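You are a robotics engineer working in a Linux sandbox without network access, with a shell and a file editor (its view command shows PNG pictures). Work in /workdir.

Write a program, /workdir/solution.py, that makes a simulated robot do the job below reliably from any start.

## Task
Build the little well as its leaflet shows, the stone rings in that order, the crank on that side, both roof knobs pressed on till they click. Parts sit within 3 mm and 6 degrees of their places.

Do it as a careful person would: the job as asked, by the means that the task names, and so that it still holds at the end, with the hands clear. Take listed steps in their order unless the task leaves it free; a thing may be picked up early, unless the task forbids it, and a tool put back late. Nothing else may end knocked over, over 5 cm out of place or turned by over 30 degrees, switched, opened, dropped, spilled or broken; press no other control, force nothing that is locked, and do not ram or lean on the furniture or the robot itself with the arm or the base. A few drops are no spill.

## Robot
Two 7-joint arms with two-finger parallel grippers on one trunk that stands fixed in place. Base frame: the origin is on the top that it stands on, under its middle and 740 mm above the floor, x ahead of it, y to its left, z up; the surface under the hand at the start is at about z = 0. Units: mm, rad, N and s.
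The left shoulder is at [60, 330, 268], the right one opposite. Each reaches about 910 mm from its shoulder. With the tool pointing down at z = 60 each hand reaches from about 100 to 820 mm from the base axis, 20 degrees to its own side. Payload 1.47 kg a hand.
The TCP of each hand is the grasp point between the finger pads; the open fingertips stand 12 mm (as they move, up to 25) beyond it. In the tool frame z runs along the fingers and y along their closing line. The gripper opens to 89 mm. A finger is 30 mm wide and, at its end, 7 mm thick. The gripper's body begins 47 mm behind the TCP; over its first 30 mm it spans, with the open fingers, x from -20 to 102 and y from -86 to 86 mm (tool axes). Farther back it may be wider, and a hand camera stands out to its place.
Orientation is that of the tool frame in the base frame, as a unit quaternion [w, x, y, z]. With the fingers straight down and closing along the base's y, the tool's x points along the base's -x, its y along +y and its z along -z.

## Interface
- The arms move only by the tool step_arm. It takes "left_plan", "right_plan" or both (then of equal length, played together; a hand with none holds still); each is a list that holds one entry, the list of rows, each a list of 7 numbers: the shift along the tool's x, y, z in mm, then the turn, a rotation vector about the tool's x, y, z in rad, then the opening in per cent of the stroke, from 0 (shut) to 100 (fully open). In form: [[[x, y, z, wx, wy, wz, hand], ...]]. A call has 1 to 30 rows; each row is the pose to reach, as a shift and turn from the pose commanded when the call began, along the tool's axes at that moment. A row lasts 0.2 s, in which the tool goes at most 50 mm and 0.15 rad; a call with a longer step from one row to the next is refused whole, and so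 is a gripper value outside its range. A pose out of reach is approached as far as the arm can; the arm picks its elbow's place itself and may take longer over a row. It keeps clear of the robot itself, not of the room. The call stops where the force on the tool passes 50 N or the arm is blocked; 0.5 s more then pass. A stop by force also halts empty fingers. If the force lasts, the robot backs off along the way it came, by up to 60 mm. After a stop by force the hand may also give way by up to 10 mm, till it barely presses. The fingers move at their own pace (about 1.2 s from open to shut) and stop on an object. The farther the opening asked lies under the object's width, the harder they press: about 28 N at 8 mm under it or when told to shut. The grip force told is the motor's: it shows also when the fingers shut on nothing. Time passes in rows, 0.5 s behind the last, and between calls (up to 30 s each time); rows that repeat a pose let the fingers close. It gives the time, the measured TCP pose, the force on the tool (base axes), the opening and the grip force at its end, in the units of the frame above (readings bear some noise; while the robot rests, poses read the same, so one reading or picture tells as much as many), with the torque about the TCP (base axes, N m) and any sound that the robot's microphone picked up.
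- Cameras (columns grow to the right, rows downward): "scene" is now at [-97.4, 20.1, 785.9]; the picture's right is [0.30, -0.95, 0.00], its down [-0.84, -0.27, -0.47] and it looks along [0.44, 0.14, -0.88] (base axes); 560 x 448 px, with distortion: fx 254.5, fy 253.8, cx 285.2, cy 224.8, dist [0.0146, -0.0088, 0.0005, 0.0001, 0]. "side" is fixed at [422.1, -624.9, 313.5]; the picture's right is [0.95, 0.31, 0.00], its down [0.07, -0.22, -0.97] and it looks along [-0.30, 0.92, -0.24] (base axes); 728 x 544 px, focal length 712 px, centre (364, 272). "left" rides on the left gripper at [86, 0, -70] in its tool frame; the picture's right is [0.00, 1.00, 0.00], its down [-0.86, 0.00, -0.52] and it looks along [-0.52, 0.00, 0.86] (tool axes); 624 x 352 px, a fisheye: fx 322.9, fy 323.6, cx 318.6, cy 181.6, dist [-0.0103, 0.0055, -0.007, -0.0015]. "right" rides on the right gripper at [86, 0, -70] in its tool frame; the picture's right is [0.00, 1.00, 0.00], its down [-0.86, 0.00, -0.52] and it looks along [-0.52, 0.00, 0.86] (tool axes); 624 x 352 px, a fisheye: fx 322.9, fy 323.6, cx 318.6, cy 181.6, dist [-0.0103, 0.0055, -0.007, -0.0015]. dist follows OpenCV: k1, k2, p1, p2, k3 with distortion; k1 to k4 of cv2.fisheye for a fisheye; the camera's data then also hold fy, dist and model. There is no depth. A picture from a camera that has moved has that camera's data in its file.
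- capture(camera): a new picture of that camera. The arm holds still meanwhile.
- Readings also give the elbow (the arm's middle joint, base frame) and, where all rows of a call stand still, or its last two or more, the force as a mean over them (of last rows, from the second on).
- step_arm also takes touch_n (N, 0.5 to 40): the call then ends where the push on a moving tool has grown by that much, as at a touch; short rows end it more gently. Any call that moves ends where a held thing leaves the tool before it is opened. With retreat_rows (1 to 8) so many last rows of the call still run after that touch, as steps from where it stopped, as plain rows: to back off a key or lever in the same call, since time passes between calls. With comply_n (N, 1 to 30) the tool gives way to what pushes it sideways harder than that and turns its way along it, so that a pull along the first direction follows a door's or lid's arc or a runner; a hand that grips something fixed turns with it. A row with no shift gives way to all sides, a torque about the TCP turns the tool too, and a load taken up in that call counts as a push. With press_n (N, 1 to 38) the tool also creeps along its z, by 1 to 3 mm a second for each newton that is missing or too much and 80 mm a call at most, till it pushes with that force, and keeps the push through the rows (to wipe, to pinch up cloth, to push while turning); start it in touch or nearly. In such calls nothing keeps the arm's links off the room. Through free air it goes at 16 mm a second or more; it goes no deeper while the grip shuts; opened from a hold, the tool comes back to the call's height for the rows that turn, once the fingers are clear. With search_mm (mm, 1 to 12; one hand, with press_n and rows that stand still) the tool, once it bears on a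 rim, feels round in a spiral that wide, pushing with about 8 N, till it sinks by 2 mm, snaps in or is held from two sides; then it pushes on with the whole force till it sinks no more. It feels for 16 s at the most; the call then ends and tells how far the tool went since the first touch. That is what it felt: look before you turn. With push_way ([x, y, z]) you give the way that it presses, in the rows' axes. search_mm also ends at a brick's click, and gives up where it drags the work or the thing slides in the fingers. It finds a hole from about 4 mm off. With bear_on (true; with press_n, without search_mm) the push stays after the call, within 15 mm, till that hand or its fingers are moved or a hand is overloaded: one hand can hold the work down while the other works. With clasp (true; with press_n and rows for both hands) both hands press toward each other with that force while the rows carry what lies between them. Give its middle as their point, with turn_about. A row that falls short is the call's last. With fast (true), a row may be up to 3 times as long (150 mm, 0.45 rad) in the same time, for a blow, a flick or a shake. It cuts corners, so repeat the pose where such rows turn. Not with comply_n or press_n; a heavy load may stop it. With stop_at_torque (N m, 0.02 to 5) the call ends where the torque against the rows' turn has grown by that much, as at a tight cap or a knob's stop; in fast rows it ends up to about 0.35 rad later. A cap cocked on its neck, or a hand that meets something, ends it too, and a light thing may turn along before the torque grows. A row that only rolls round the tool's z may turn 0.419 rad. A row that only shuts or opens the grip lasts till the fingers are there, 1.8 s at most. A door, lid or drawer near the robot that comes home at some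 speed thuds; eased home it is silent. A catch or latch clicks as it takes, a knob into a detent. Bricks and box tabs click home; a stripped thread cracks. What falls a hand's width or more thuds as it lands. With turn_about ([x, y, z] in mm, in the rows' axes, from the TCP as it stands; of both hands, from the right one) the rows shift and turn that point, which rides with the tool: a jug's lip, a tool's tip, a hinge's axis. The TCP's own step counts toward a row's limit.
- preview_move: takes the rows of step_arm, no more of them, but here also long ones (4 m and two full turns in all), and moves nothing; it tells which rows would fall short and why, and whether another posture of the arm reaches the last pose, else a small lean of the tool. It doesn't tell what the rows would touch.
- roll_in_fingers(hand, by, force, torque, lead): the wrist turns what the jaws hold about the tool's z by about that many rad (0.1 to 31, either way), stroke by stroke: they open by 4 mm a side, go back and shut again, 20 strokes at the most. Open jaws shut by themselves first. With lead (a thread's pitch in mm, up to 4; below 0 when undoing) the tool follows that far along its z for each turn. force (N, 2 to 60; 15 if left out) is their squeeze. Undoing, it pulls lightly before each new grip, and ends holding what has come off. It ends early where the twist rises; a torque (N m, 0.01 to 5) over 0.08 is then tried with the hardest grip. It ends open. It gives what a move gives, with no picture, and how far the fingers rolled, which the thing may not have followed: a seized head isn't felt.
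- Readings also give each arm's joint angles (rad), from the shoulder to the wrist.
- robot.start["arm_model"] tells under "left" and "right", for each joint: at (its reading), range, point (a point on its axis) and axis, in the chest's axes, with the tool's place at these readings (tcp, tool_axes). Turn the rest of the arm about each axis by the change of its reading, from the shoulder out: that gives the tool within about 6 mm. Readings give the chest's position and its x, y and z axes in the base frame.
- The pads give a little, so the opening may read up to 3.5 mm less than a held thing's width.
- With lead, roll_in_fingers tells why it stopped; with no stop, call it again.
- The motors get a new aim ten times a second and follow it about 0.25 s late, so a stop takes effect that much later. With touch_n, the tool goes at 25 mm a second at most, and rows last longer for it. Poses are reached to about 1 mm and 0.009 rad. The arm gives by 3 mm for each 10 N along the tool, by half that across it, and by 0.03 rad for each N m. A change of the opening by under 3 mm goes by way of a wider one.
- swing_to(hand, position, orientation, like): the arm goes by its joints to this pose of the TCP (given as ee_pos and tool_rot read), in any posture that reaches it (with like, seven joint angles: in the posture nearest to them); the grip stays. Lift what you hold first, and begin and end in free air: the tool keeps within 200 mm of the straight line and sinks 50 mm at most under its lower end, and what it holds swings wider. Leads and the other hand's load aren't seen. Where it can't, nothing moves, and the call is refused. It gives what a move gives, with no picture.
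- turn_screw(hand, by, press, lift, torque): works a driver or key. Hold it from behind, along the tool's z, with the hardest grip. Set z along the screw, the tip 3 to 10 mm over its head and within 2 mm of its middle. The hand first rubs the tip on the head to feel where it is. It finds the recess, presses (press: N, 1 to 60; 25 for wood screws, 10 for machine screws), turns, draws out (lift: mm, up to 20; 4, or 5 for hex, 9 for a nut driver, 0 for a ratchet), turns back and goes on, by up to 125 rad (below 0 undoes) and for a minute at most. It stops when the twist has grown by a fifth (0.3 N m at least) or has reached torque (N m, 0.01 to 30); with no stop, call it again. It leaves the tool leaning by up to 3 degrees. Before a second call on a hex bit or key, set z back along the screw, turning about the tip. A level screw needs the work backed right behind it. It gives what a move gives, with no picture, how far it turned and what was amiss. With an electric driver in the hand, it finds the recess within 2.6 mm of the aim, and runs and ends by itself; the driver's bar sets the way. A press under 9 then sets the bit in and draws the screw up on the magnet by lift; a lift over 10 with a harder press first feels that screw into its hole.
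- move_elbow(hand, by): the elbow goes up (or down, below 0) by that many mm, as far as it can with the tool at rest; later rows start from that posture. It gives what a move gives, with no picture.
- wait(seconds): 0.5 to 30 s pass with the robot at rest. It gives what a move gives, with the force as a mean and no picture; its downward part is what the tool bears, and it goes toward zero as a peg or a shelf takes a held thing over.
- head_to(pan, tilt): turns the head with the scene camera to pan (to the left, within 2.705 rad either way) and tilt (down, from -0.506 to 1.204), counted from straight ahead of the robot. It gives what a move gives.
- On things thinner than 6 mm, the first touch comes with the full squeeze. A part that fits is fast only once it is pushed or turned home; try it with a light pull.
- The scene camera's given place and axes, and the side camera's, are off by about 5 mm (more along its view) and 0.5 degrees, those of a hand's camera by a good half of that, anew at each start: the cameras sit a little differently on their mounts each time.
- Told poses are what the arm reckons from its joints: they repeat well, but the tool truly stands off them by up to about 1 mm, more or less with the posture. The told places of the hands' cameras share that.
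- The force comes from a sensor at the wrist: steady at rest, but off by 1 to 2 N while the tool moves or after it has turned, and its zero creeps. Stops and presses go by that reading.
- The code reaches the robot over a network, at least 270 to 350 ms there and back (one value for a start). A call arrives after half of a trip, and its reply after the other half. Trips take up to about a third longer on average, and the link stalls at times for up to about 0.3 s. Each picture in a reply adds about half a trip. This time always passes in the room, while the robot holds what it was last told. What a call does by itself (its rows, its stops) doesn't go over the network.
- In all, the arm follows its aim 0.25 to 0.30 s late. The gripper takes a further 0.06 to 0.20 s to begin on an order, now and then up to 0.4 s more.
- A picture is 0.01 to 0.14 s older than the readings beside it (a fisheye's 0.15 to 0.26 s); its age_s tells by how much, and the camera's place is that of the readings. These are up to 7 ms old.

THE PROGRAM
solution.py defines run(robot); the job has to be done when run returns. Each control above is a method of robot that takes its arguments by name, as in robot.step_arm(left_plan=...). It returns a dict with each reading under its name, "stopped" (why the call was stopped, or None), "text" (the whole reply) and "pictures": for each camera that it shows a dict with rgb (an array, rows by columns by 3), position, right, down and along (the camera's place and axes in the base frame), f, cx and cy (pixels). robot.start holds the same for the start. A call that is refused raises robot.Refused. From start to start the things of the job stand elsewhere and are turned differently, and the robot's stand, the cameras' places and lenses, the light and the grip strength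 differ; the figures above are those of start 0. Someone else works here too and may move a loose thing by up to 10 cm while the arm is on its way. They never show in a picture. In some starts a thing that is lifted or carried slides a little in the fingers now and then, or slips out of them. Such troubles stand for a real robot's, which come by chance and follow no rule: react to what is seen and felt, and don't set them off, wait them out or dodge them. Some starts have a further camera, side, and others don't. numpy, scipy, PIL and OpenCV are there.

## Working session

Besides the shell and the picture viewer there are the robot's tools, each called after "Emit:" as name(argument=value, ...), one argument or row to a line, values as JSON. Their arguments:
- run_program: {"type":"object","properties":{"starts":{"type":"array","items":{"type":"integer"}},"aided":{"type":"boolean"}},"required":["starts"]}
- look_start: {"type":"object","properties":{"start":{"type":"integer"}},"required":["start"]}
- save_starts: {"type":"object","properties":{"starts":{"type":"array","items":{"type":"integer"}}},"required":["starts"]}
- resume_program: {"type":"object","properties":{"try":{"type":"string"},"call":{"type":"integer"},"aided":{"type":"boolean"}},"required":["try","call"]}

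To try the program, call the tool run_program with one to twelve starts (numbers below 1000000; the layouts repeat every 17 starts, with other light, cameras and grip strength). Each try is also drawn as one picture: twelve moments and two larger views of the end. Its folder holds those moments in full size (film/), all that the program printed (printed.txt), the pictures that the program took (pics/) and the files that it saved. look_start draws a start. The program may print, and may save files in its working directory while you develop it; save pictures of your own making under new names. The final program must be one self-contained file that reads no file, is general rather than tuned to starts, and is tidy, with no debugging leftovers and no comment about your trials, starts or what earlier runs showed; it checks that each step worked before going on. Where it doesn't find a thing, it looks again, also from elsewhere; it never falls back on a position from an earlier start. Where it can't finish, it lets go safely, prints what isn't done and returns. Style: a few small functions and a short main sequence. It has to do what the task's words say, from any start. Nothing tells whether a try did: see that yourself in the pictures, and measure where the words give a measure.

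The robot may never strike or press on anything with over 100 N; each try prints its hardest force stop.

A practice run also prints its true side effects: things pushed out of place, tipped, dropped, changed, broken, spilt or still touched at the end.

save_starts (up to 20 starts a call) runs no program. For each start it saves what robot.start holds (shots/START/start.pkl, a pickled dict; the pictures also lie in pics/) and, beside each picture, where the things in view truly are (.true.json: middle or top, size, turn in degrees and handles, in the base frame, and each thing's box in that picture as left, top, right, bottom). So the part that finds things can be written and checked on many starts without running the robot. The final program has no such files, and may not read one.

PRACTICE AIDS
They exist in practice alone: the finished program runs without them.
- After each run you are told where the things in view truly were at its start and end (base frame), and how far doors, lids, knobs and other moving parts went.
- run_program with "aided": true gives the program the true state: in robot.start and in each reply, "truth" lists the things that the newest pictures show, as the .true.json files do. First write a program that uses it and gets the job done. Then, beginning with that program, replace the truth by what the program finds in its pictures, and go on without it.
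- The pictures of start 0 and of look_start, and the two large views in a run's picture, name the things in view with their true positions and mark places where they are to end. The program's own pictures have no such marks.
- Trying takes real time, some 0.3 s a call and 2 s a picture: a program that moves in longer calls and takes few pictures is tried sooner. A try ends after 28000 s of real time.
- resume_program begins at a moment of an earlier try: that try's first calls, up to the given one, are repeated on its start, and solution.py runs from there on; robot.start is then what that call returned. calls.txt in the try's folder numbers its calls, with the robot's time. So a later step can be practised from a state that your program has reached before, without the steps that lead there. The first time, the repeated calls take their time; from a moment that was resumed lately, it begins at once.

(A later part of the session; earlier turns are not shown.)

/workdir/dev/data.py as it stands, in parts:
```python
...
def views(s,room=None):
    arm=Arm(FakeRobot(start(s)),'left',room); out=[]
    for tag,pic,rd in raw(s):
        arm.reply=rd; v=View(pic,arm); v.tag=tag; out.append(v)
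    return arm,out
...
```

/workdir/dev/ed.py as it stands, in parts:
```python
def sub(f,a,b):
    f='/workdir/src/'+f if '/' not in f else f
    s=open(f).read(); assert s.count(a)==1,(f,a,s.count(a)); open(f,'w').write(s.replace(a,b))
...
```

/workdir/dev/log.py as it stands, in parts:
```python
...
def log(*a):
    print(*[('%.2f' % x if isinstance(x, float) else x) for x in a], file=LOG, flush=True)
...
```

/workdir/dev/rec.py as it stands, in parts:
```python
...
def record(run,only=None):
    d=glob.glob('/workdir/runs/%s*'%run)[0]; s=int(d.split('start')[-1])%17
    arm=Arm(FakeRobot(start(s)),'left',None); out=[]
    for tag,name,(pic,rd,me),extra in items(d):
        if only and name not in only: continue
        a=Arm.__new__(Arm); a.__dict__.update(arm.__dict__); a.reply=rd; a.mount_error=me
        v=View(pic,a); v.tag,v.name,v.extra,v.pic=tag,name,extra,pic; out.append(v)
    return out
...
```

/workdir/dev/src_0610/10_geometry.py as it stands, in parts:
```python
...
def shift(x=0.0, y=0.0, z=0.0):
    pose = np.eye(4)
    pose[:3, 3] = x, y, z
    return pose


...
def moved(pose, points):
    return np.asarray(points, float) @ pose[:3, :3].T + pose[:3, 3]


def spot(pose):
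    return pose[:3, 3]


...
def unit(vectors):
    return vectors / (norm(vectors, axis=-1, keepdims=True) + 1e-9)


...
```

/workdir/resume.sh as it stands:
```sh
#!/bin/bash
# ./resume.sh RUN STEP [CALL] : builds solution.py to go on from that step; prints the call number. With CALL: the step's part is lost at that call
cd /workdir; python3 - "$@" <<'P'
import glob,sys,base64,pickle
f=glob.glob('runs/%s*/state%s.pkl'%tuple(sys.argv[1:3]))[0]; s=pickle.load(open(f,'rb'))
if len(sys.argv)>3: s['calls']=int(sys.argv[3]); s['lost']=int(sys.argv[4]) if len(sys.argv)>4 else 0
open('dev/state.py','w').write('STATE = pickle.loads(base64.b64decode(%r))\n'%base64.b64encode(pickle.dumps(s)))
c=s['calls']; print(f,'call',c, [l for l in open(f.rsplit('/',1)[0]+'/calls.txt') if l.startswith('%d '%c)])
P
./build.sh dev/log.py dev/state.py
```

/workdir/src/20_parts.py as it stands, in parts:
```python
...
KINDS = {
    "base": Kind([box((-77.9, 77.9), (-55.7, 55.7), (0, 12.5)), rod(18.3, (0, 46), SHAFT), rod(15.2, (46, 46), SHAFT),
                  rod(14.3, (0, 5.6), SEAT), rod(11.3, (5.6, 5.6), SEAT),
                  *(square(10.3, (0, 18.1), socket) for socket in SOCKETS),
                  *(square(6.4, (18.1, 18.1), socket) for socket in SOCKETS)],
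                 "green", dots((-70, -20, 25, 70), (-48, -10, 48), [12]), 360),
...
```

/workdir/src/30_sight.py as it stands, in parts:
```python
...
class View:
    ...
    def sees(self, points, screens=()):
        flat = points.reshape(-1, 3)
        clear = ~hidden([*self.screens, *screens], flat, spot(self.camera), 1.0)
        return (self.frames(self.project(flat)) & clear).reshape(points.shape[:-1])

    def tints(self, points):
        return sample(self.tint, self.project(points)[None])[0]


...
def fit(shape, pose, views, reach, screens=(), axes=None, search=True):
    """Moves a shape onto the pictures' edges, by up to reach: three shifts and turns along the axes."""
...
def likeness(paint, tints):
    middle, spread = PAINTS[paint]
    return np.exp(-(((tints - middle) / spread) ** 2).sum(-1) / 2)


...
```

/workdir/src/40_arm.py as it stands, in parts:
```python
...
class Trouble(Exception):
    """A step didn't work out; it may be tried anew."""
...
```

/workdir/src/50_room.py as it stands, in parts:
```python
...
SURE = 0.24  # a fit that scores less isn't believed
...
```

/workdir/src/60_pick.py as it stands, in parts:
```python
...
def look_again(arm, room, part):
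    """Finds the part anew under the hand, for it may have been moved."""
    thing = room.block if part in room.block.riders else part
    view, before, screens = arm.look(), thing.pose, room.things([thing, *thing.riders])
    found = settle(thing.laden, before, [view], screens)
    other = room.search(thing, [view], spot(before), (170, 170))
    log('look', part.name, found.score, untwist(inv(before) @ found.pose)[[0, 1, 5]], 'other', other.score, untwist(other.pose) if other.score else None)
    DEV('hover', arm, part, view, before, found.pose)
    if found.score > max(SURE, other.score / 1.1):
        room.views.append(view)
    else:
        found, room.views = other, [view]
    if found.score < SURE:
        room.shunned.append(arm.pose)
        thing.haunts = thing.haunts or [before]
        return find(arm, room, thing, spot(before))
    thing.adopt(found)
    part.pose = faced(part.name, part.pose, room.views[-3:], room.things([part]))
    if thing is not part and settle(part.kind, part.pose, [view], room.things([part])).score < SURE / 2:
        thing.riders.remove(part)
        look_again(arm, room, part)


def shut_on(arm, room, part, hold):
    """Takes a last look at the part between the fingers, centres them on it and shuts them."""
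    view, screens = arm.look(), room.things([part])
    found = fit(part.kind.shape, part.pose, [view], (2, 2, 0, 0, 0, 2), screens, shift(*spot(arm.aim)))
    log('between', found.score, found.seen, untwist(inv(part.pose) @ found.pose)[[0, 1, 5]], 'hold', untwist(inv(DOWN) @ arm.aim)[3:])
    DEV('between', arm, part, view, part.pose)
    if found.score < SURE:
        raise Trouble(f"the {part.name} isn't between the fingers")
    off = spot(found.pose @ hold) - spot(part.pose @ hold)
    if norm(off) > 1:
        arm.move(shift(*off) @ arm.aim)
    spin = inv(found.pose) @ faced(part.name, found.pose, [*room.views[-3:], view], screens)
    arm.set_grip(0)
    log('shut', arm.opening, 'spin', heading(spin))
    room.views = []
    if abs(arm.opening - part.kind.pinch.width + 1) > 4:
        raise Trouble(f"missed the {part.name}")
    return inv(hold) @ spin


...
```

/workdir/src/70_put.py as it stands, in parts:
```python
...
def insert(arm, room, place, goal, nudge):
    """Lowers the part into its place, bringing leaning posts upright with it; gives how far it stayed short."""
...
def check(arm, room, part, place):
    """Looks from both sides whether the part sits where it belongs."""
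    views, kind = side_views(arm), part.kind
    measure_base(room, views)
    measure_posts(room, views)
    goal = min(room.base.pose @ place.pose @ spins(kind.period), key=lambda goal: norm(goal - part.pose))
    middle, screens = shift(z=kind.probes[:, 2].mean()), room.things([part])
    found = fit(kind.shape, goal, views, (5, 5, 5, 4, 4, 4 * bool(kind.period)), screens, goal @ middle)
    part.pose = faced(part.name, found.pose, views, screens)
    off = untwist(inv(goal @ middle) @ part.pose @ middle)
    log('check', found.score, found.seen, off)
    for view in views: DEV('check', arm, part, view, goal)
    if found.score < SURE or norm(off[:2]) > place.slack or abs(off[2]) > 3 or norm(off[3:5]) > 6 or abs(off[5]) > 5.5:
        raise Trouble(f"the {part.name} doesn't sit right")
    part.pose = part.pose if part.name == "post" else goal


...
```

```bash
cd /workdir/dev; export OMP_NUM_THREADS=1 OPENBLAS_NUM_THREADS=1; cat > y4.py <<'P'
from rec import *
import collections
D=collections.defaultdict(list)
for d in sorted(glob.glob('/workdir/runs/02[34]*')):
    run=d.split('/')[-1]
    for v in record(run):
        kind=KINDS[v.name]
        if v.tag=='between': P=v.extra[0]
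        elif v.tag=='measure': P=v.tool@v.extra[0]
        elif v.tag=='check': P=v.extra[0]
        else: continue
        pr=moved(P,kind.probes); s=v.sees(pr); L=likeness(kind.paint,v.tints(pr))[s]
        if len(L)<2: D[v.tag,v.name].append((9,run)); continue
        D[v.tag,v.name].append((round(float(L.sum()/(len(L)+.5)),2),run[4:]))
for k in sorted(D): v=sorted(D[k]); print(k,len(v),' '.join('%.2f(%s)'%(a,b[-2:]) for a,b in v[:6]),'median',v[len(v)//2][0],'unseen',sum(a==9 for a,b in v))
P
python3 y4.py
```

```text
('between', 'beam') 17 0.14(57) 0.38(57) 0.40(54) 0.49(66) 0.50(57) 0.50(65) median 0.62 unseen 0
('between', 'cream ring') 12 0.37(64) 0.39(65) 0.42(57) 0.43(62) 0.54(53) 0.54(66) median 0.56 unseen 0
('between', 'grey ring') 23 0.22(65) 0.35(65) 0.37(64) 0.45(52) 0.45(54) 0.47(53) median 0.54 unseen 0
('between', 'knob') 19 0.38(52) 0.51(54) 0.54(66) 0.56(52) 0.61(62) 0.62(54) median 0.71 unseen 0
('between', 'pail') 12 0.33(51) 0.35(64) 0.37(65) 0.37(66) 0.39(67) 0.48(54) median 0.48 unseen 0
('between', 'post') 25 0.15(64) 0.21(54) 0.28(54) 0.31(52) 0.33(57) 0.34(66) median 0.46 unseen 0
('between', 'red ring') 12 0.10(54) 0.17(54) 0.30(66) 0.43(64) 0.45(53) 0.60(57) median 0.6 unseen 0
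('between', 'roof') 12 0.29(66) 0.40(53) 0.50(51) 0.50(54) 0.50(62) 0.55(52) median 0.56 unseen 0
('between', 'windlass') 10 0.45(66) 0.51(53) 0.53(51) 0.60(54) 0.64(52) 0.65(64) median 0.65 unseen 0
('check', 'beam') 22 0.01(57) 0.14(57) 0.56(65) 0.59(65) 0.60(64) 0.66(54) median 0.73 unseen 0
('check', 'cream ring') 22 0.20(54) 0.22(57) 0.22(65) 0.24(52) 0.24(54) 0.26(64) median 0.31 unseen 0
('check', 'grey ring') 44 0.10(54) 0.15(54) 0.20(52) 0.25(54) 0.25(54) 0.26(64) median 0.39 unseen 0
('check', 'knob') 38 0.57(54) 0.60(64) 0.63(66) 0.64(54) 0.64(62) 0.67(54) median 0.78 unseen 0
('check', 'pail') 22 0.36(54) 0.40(64) 0.47(51) 0.49(54) 0.50(53) 0.50(57) median 0.64 unseen 0
('check', 'post') 42 0.42(54) 0.45(57) 0.50(54) 0.52(54) 0.56(64) 0.58(62) median 0.74 unseen 0
('check', 'red ring') 20 0.38(54) 0.47(54) 0.54(51) 0.55(67) 0.57(51) 0.59(64) median 0.61 unseen 0
('check', 'roof') 20 0.59(53) 0.66(67) 0.69(64) 0.70(51) 0.70(53) 0.71(54) median 0.76 unseen 0
('check', 'windlass') 20 0.26(54) 0.46(57) 0.50(62) 0.52(66) 0.61(54) 0.61(57) median 0.69 unseen 0
('measure', 'beam') 25 0.30(57) 0.31(66) 0.35(66) 0.40(54) 0.40(54) 0.46(57) median 0.53 unseen 0
('measure', 'cream ring') 12 0.22(54) 0.24(51) 0.36(57) 0.38(63) 0.43(64) 0.48(53) median 0.49 unseen 0
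('measure', 'grey ring') 23 0.18(54) 0.20(54) 0.34(57) 0.38(57) 0.45(65) 0.46(66) median 0.56 unseen 0
('measure', 'knob') 38 0.05(64) 0.05(66) 0.06(53) 0.07(64) 0.08(52) 0.08(53) median 0.22 unseen 0
('measure', 'pail') 15 0.39(54) 0.40(52) 0.43(54) 0.44(65) 0.51(54) 0.55(57) median 0.55 unseen 0
('measure', 'post') 48 0.19(64) 0.22(54) 0.23(54) 0.25(54) 0.31(64) 0.34(56) median 0.47 unseen 0
('measure', 'red ring') 10 0.07(54) 0.32(57) 0.35(53) 0.35(66) 0.43(64) 0.56(51) median 0.56 unseen 0
('measure', 'roof') 20 0.47(54) 0.64(54) 0.65(64) 0.66(53) 0.67(64) 0.71(53) median 0.74 unseen 0
('measure', 'windlass') 20 0.35(66) 0.36(52) 0.36(66) 0.41(54) 0.41(62) 0.42(67) median 0.5 unseen 0
```

```bash
cd /workdir/dev; export OMP_NUM_THREADS=1 OPENBLAS_NUM_THREADS=1; cat > y5.py <<'P'
from rec import *
for d in sorted(glob.glob('/workdir/runs/023*'))[:7]:
    run=d.split('/')[-1]; R=record(run,['beam','windlass','roof'])
    for h,v in zip(R,R[1:]):
        if v.tag!='between': continue
        kind=KINDS[v.name]; P=v.extra[0]
        hs=fit(kind.shape,P,[h],(2,2,0,0,0,2)).score
        print(run[-2:],v.name,'hover %.2f'%hs,np.array([fit(kind.shape,P@shift(dx),[v],(2,2,0,0,0,2),(),shift(*spot(v.tool))).score for dx in (-75,-50,-25,-10,0,10,25,50,75)]))
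P
python3 y5.py | sort -k2,2 -s
```

```text
51 beam hover 0.76 [0.44 0.49 0.51 0.52 0.7  0.51 0.47 0.45 0.44]
52 beam hover 0.72 [0.39 0.44 0.43 0.46 0.66 0.54 0.54 0.48 0.4 ]
53 beam hover 0.62 [0.42 0.43 0.43 0.46 0.61 0.44 0.37 0.35 0.29]
54 beam hover 0.63 [0.28 0.28 0.28 0.37 0.5  0.36 0.27 0.27 0.21]
57 beam hover 0.72 [0.45 0.48 0.51 0.53 0.64 0.45 0.37 0.41 0.36]
57 beam hover 0.34 [0.25 0.24 0.22 0.26 0.26 0.21 0.21 0.28 0.23]
57 beam hover 0.36 [0.24 0.27 0.26 0.31 0.38 0.37 0.36 0.31 0.3 ]
57 beam hover 0.33 [0.24 0.26 0.27 0.25 0.31 0.29 0.29 0.23 0.17]
57 beam hover 0.35 [0.15 0.18 0.24 0.28 0.27 0.24 0.23 0.29 0.27]
62 beam hover 0.76 [0.49 0.49 0.51 0.52 0.71 0.5  0.41 0.44 0.37]
51 roof hover 0.64 [0.27 0.29 0.35 0.39 0.6  0.37 0.42 0.44 0.39]
52 roof hover 0.55 [0.24 0.29 0.33 0.34 0.48 0.36 0.43 0.45 0.38]
53 roof hover 0.50 [0.28 0.29 0.31 0.32 0.46 0.32 0.39 0.41 0.33]
54 roof hover 0.58 [0.4  0.43 0.4  0.32 0.53 0.36 0.34 0.29 0.26]
54 roof hover 0.54 [0.34 0.37 0.4  0.4  0.54 0.38 0.52 0.54 0.45]
62 roof hover 0.66 [0.37 0.41 0.44 0.37 0.48 0.37 0.34 0.27 0.23]
51 windlass hover 0.61 [0.21 0.28 0.24 0.31 0.58 0.34 0.23 0.24 0.29]
52 windlass hover 0.44 [0.12 0.19 0.14 0.22 0.38 0.25 0.19 0.21 0.17]
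53 windlass hover 0.51 [0.14 0.19 0.18 0.29 0.48 0.34 0.21 0.23 0.25]
54 windlass hover 0.46 [0.13 0.2  0.17 0.25 0.44 0.25 0.19 0.17 0.19]
57 windlass hover 0.50 [0.13 0.18 0.18 0.27 0.44 0.28 0.24 0.25 0.25]
62 windlass hover 0.52 [0.13 0.22 0.18 0.26 0.48 0.26 0.17 0.16 0.21]
```

```bash
cd /workdir/dev; export OMP_NUM_THREADS=1 OPENBLAS_NUM_THREADS=1; cat > y5.py <<'P'
from rec import *
import time
for d in sorted(glob.glob('/workdir/runs/02[34]*')):
    run=d.split('/')[-1]; R=record(run); out=[]; t=time.process_time()
    for v in R:
        if v.tag!='between': continue
        kind=KINDS[v.name]; P=v.extra[0]
        if v.name not in('beam','roof','windlass') or (run=='024_start57' and v is R[1]): continue
        f=fit(kind.shape,P,[v],(2,2,0,0,0,2),(),shift(*spot(v.tool)))
        way=unit(np.cross(v.tool[:3,1],(0,0,1)))
        o=[(g.score,k,g.seen) for k in range(-100,101,5) if abs(k)>7 for g in [fit(kind.shape,shift(*k*way)@f.pose,[v],(3,1,0,0,0,1),(),search=False)] if g.seen>0.3]
        b=max(o); out.append('%s %.2f/%.2f@%d(%.1f)%s'%(v.name[:4],f.score,b[0],b[1],b[2],'!!'*(b[0]>1.1*f.score)))
    print(run,' '.join(out),'%.1f'%(time.process_time()-t))
P
python3 y5.py
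```

```text
023_start51 wind 0.58/0.34@10(0.9) beam 0.70/0.53@30(0.7) roof 0.60/0.44@-55(0.6) 3.2
023_start52 wind 0.38/0.23@-10(1.0) beam 0.66/0.54@20(0.7) roof 0.48/0.46@-55(0.6) 3.1
023_start53 wind 0.48/0.29@10(0.9) beam 0.61/0.46@35(0.7) roof 0.46/0.41@-45(0.6) 3.2
023_start54 wind 0.44/0.25@10(0.9) beam 0.50/0.34@-10(1.0) roof 0.53/0.44@-60(0.6) roof 0.54/0.54@-40(0.6) 4.7
023_start56  0.0
023_start57 wind 0.44/0.29@10(0.7) beam 0.64/0.51@15(0.7) beam 0.26/0.26@10(1.0) beam 0.38/0.38@15(0.7) beam 0.31/0.30@15(1.0) beam 0.27/0.26@10(1.0) 4.2
023_start62 wind 0.48/0.26@-10(1.0) beam 0.71/0.54@35(0.7) roof 0.48/0.45@-20(0.7) 3.2
023_start63  0.0
023_start64 wind 0.49/0.29@-55(0.5) beam 0.72/0.61@15(0.8) roof 0.61/0.53@-45(0.6) 3.4
023_start65 wind 0.51/0.32@10(0.9) beam 0.63/0.42@-45(0.7) roof 0.65/0.58@-50(0.6) 3.3
023_start66 wind 0.59/0.35@10(1.0) beam 0.70/0.52@30(0.8) roof 0.55/0.47@-45(0.6) 3.2
023_start67 wind 0.43/0.28@55(0.5) beam 0.65/0.52@25(0.8) roof 0.51/0.46@-35(0.6) 3.0
024_start57 beam 0.27/0.42@-35(0.8)!! beam 0.64/0.50@15(0.8) roof 0.55/0.55@-45(0.6) roof 0.58/0.50@-45(0.6) 4.0
```

```bash
cd /workdir/dev; export OMP_NUM_THREADS=1 OPENBLAS_NUM_THREADS=1; cat > y5.py <<'P'
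from rec import *
def stat(kind,P,v):
    pr=moved(P,kind.probes); s=v.sees(pr,()); T=v.tints(pr)[s]
    L=likeness(kind.paint,T); 
    return np.ptp(T[:,0]),np.ptp(T[:,1]),T[:,0].max(),s.sum()
for d in sorted(glob.glob('/workdir/runs/02[234]*')):
    run=d.split('/')[-1]; R=record(run,['beam','roof','windlass'])
    for v in R:
        if v.tag!='between': continue
        kind=KINDS[v.name]; P=v.extra[0]
        if (run=='024_start57' and v is R[1]) or (run=='023_start57' and v.name=='beam'): continue
        print(v.name,run[4:],*['| %.2f %.2f %.2f %d'%stat(kind,P@shift(dx),v) for dx in (0,-50,50)])
P
python3 y5.py | sort -k1,1 -s | awk 'NR%2==0 || /024/'
```

```text
beam start37 | 0.46 0.03 0.04 5 | 0.37 0.03 0.03 7 | 0.36 0.01 0.02 3
beam start40 | 0.31 0.05 -0.22 7 | 0.73 0.12 -0.24 4 | 0.64 0.19 -0.27 5
beam start42 | 0.52 0.05 0.04 7 | 1.15 0.15 0.37 5 | 0.58 0.14 -0.15 5
beam start45 | 0.30 0.11 -0.37 7 | 0.48 0.14 -0.44 4 | 0.64 0.21 -0.17 5
roof start38 | 0.30 0.04 -0.46 4 | 0.26 0.06 -0.47 4 | 0.25 0.03 -0.50 2
roof start41 | 0.21 0.04 -0.52 4 | 0.12 0.01 -0.60 2 | 0.09 0.04 -0.61 5
roof start44 | 0.19 0.02 -0.68 4 | 0.09 0.01 -0.70 2 | 0.19 0.01 -0.69 4
windlass start35 | 0.29 0.13 -0.46 6 | 0.89 0.14 0.14 4 | 0.47 0.20 -0.07 5
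windlass start38 | 0.71 0.11 0.06 6 | 0.29 0.17 0.04 5 | 0.60 0.05 0.03 3
windlass start41 | 0.58 0.09 -0.08 6 | 0.45 0.16 -0.13 5 | 0.99 0.13 0.43 5
windlass start44 | 0.47 0.11 -0.06 6 | 0.16 0.18 -0.14 5 | 0.87 0.08 0.39 4Traceback (most recent call last):
  File "/workdir/dev/y5.py", line 12, in <module>
    print(v.name,run[4:],*['| %.2f %.2f %.2f %d'%stat(kind,P@shift(dx),v) for dx in (0,-50,50)])
                                                 ~~~~^^^^^^^^^^^^^^^^^^^^
  File "/workdir/dev/y5.py", line 5, in stat
    return np.ptp(T[:,0]),np.ptp(T[:,1]),T[:,0].max(),s.sum()
           ~~~~~~^^^^^^^^
    return _methods._ptp(a, axis=axis, out=out, **kwargs)
           ~~~~~~~~~~~~~^^^^^^^^^^^^^^^^^^^^^^^^^^^^^^^^^
    umr_maximum(a, axis, None, out, keepdims),
    ~~~~~~~~~~~^^^^^^^^^^^^^^^^^^^^^^^^^^^^^^
ValueError: zero-size array to reduction operation maximum which has no identity
```

```bash
cd /workdir; export OMP_NUM_THREADS=1 OPENBLAS_NUM_THREADS=1; cat > /tmp/e.py <<'P'
import sys; sys.path.insert(0,'/workdir/dev')
from ed import *
sub('60_pick.py','''    found = fit(part.kind.shape, part.pose, [view], (2, 2, 0, 0, 0, 2), screens, shift(*spot(arm.aim)))
    log('between', found.score,''','''    found, earlier = (fit(part.kind.shape, part.pose, [one], (2, 2, 0, 0, 0, 2), screens, shift(*spot(arm.aim)))
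                      for one in (view, room.views[-1]))
    log('between', found.score, 'of', earlier.score,''')
sub('60_pick.py','''    if found.score < SURE:
        raise Trouble(f"the {part.name} isn't between''','''    if found.score < max(SURE, 0.55 * earlier.score):
        raise Trouble(f"the {part.name} isn't between''')
sub('70_put.py','if found.score < SURE or norm(off[:2])','if found.score < 0.3 or norm(off[:2])')
P
python3 /tmp/e.py; ./build.sh dev/log.py dev/drops.py
```

```text
(no output)
```

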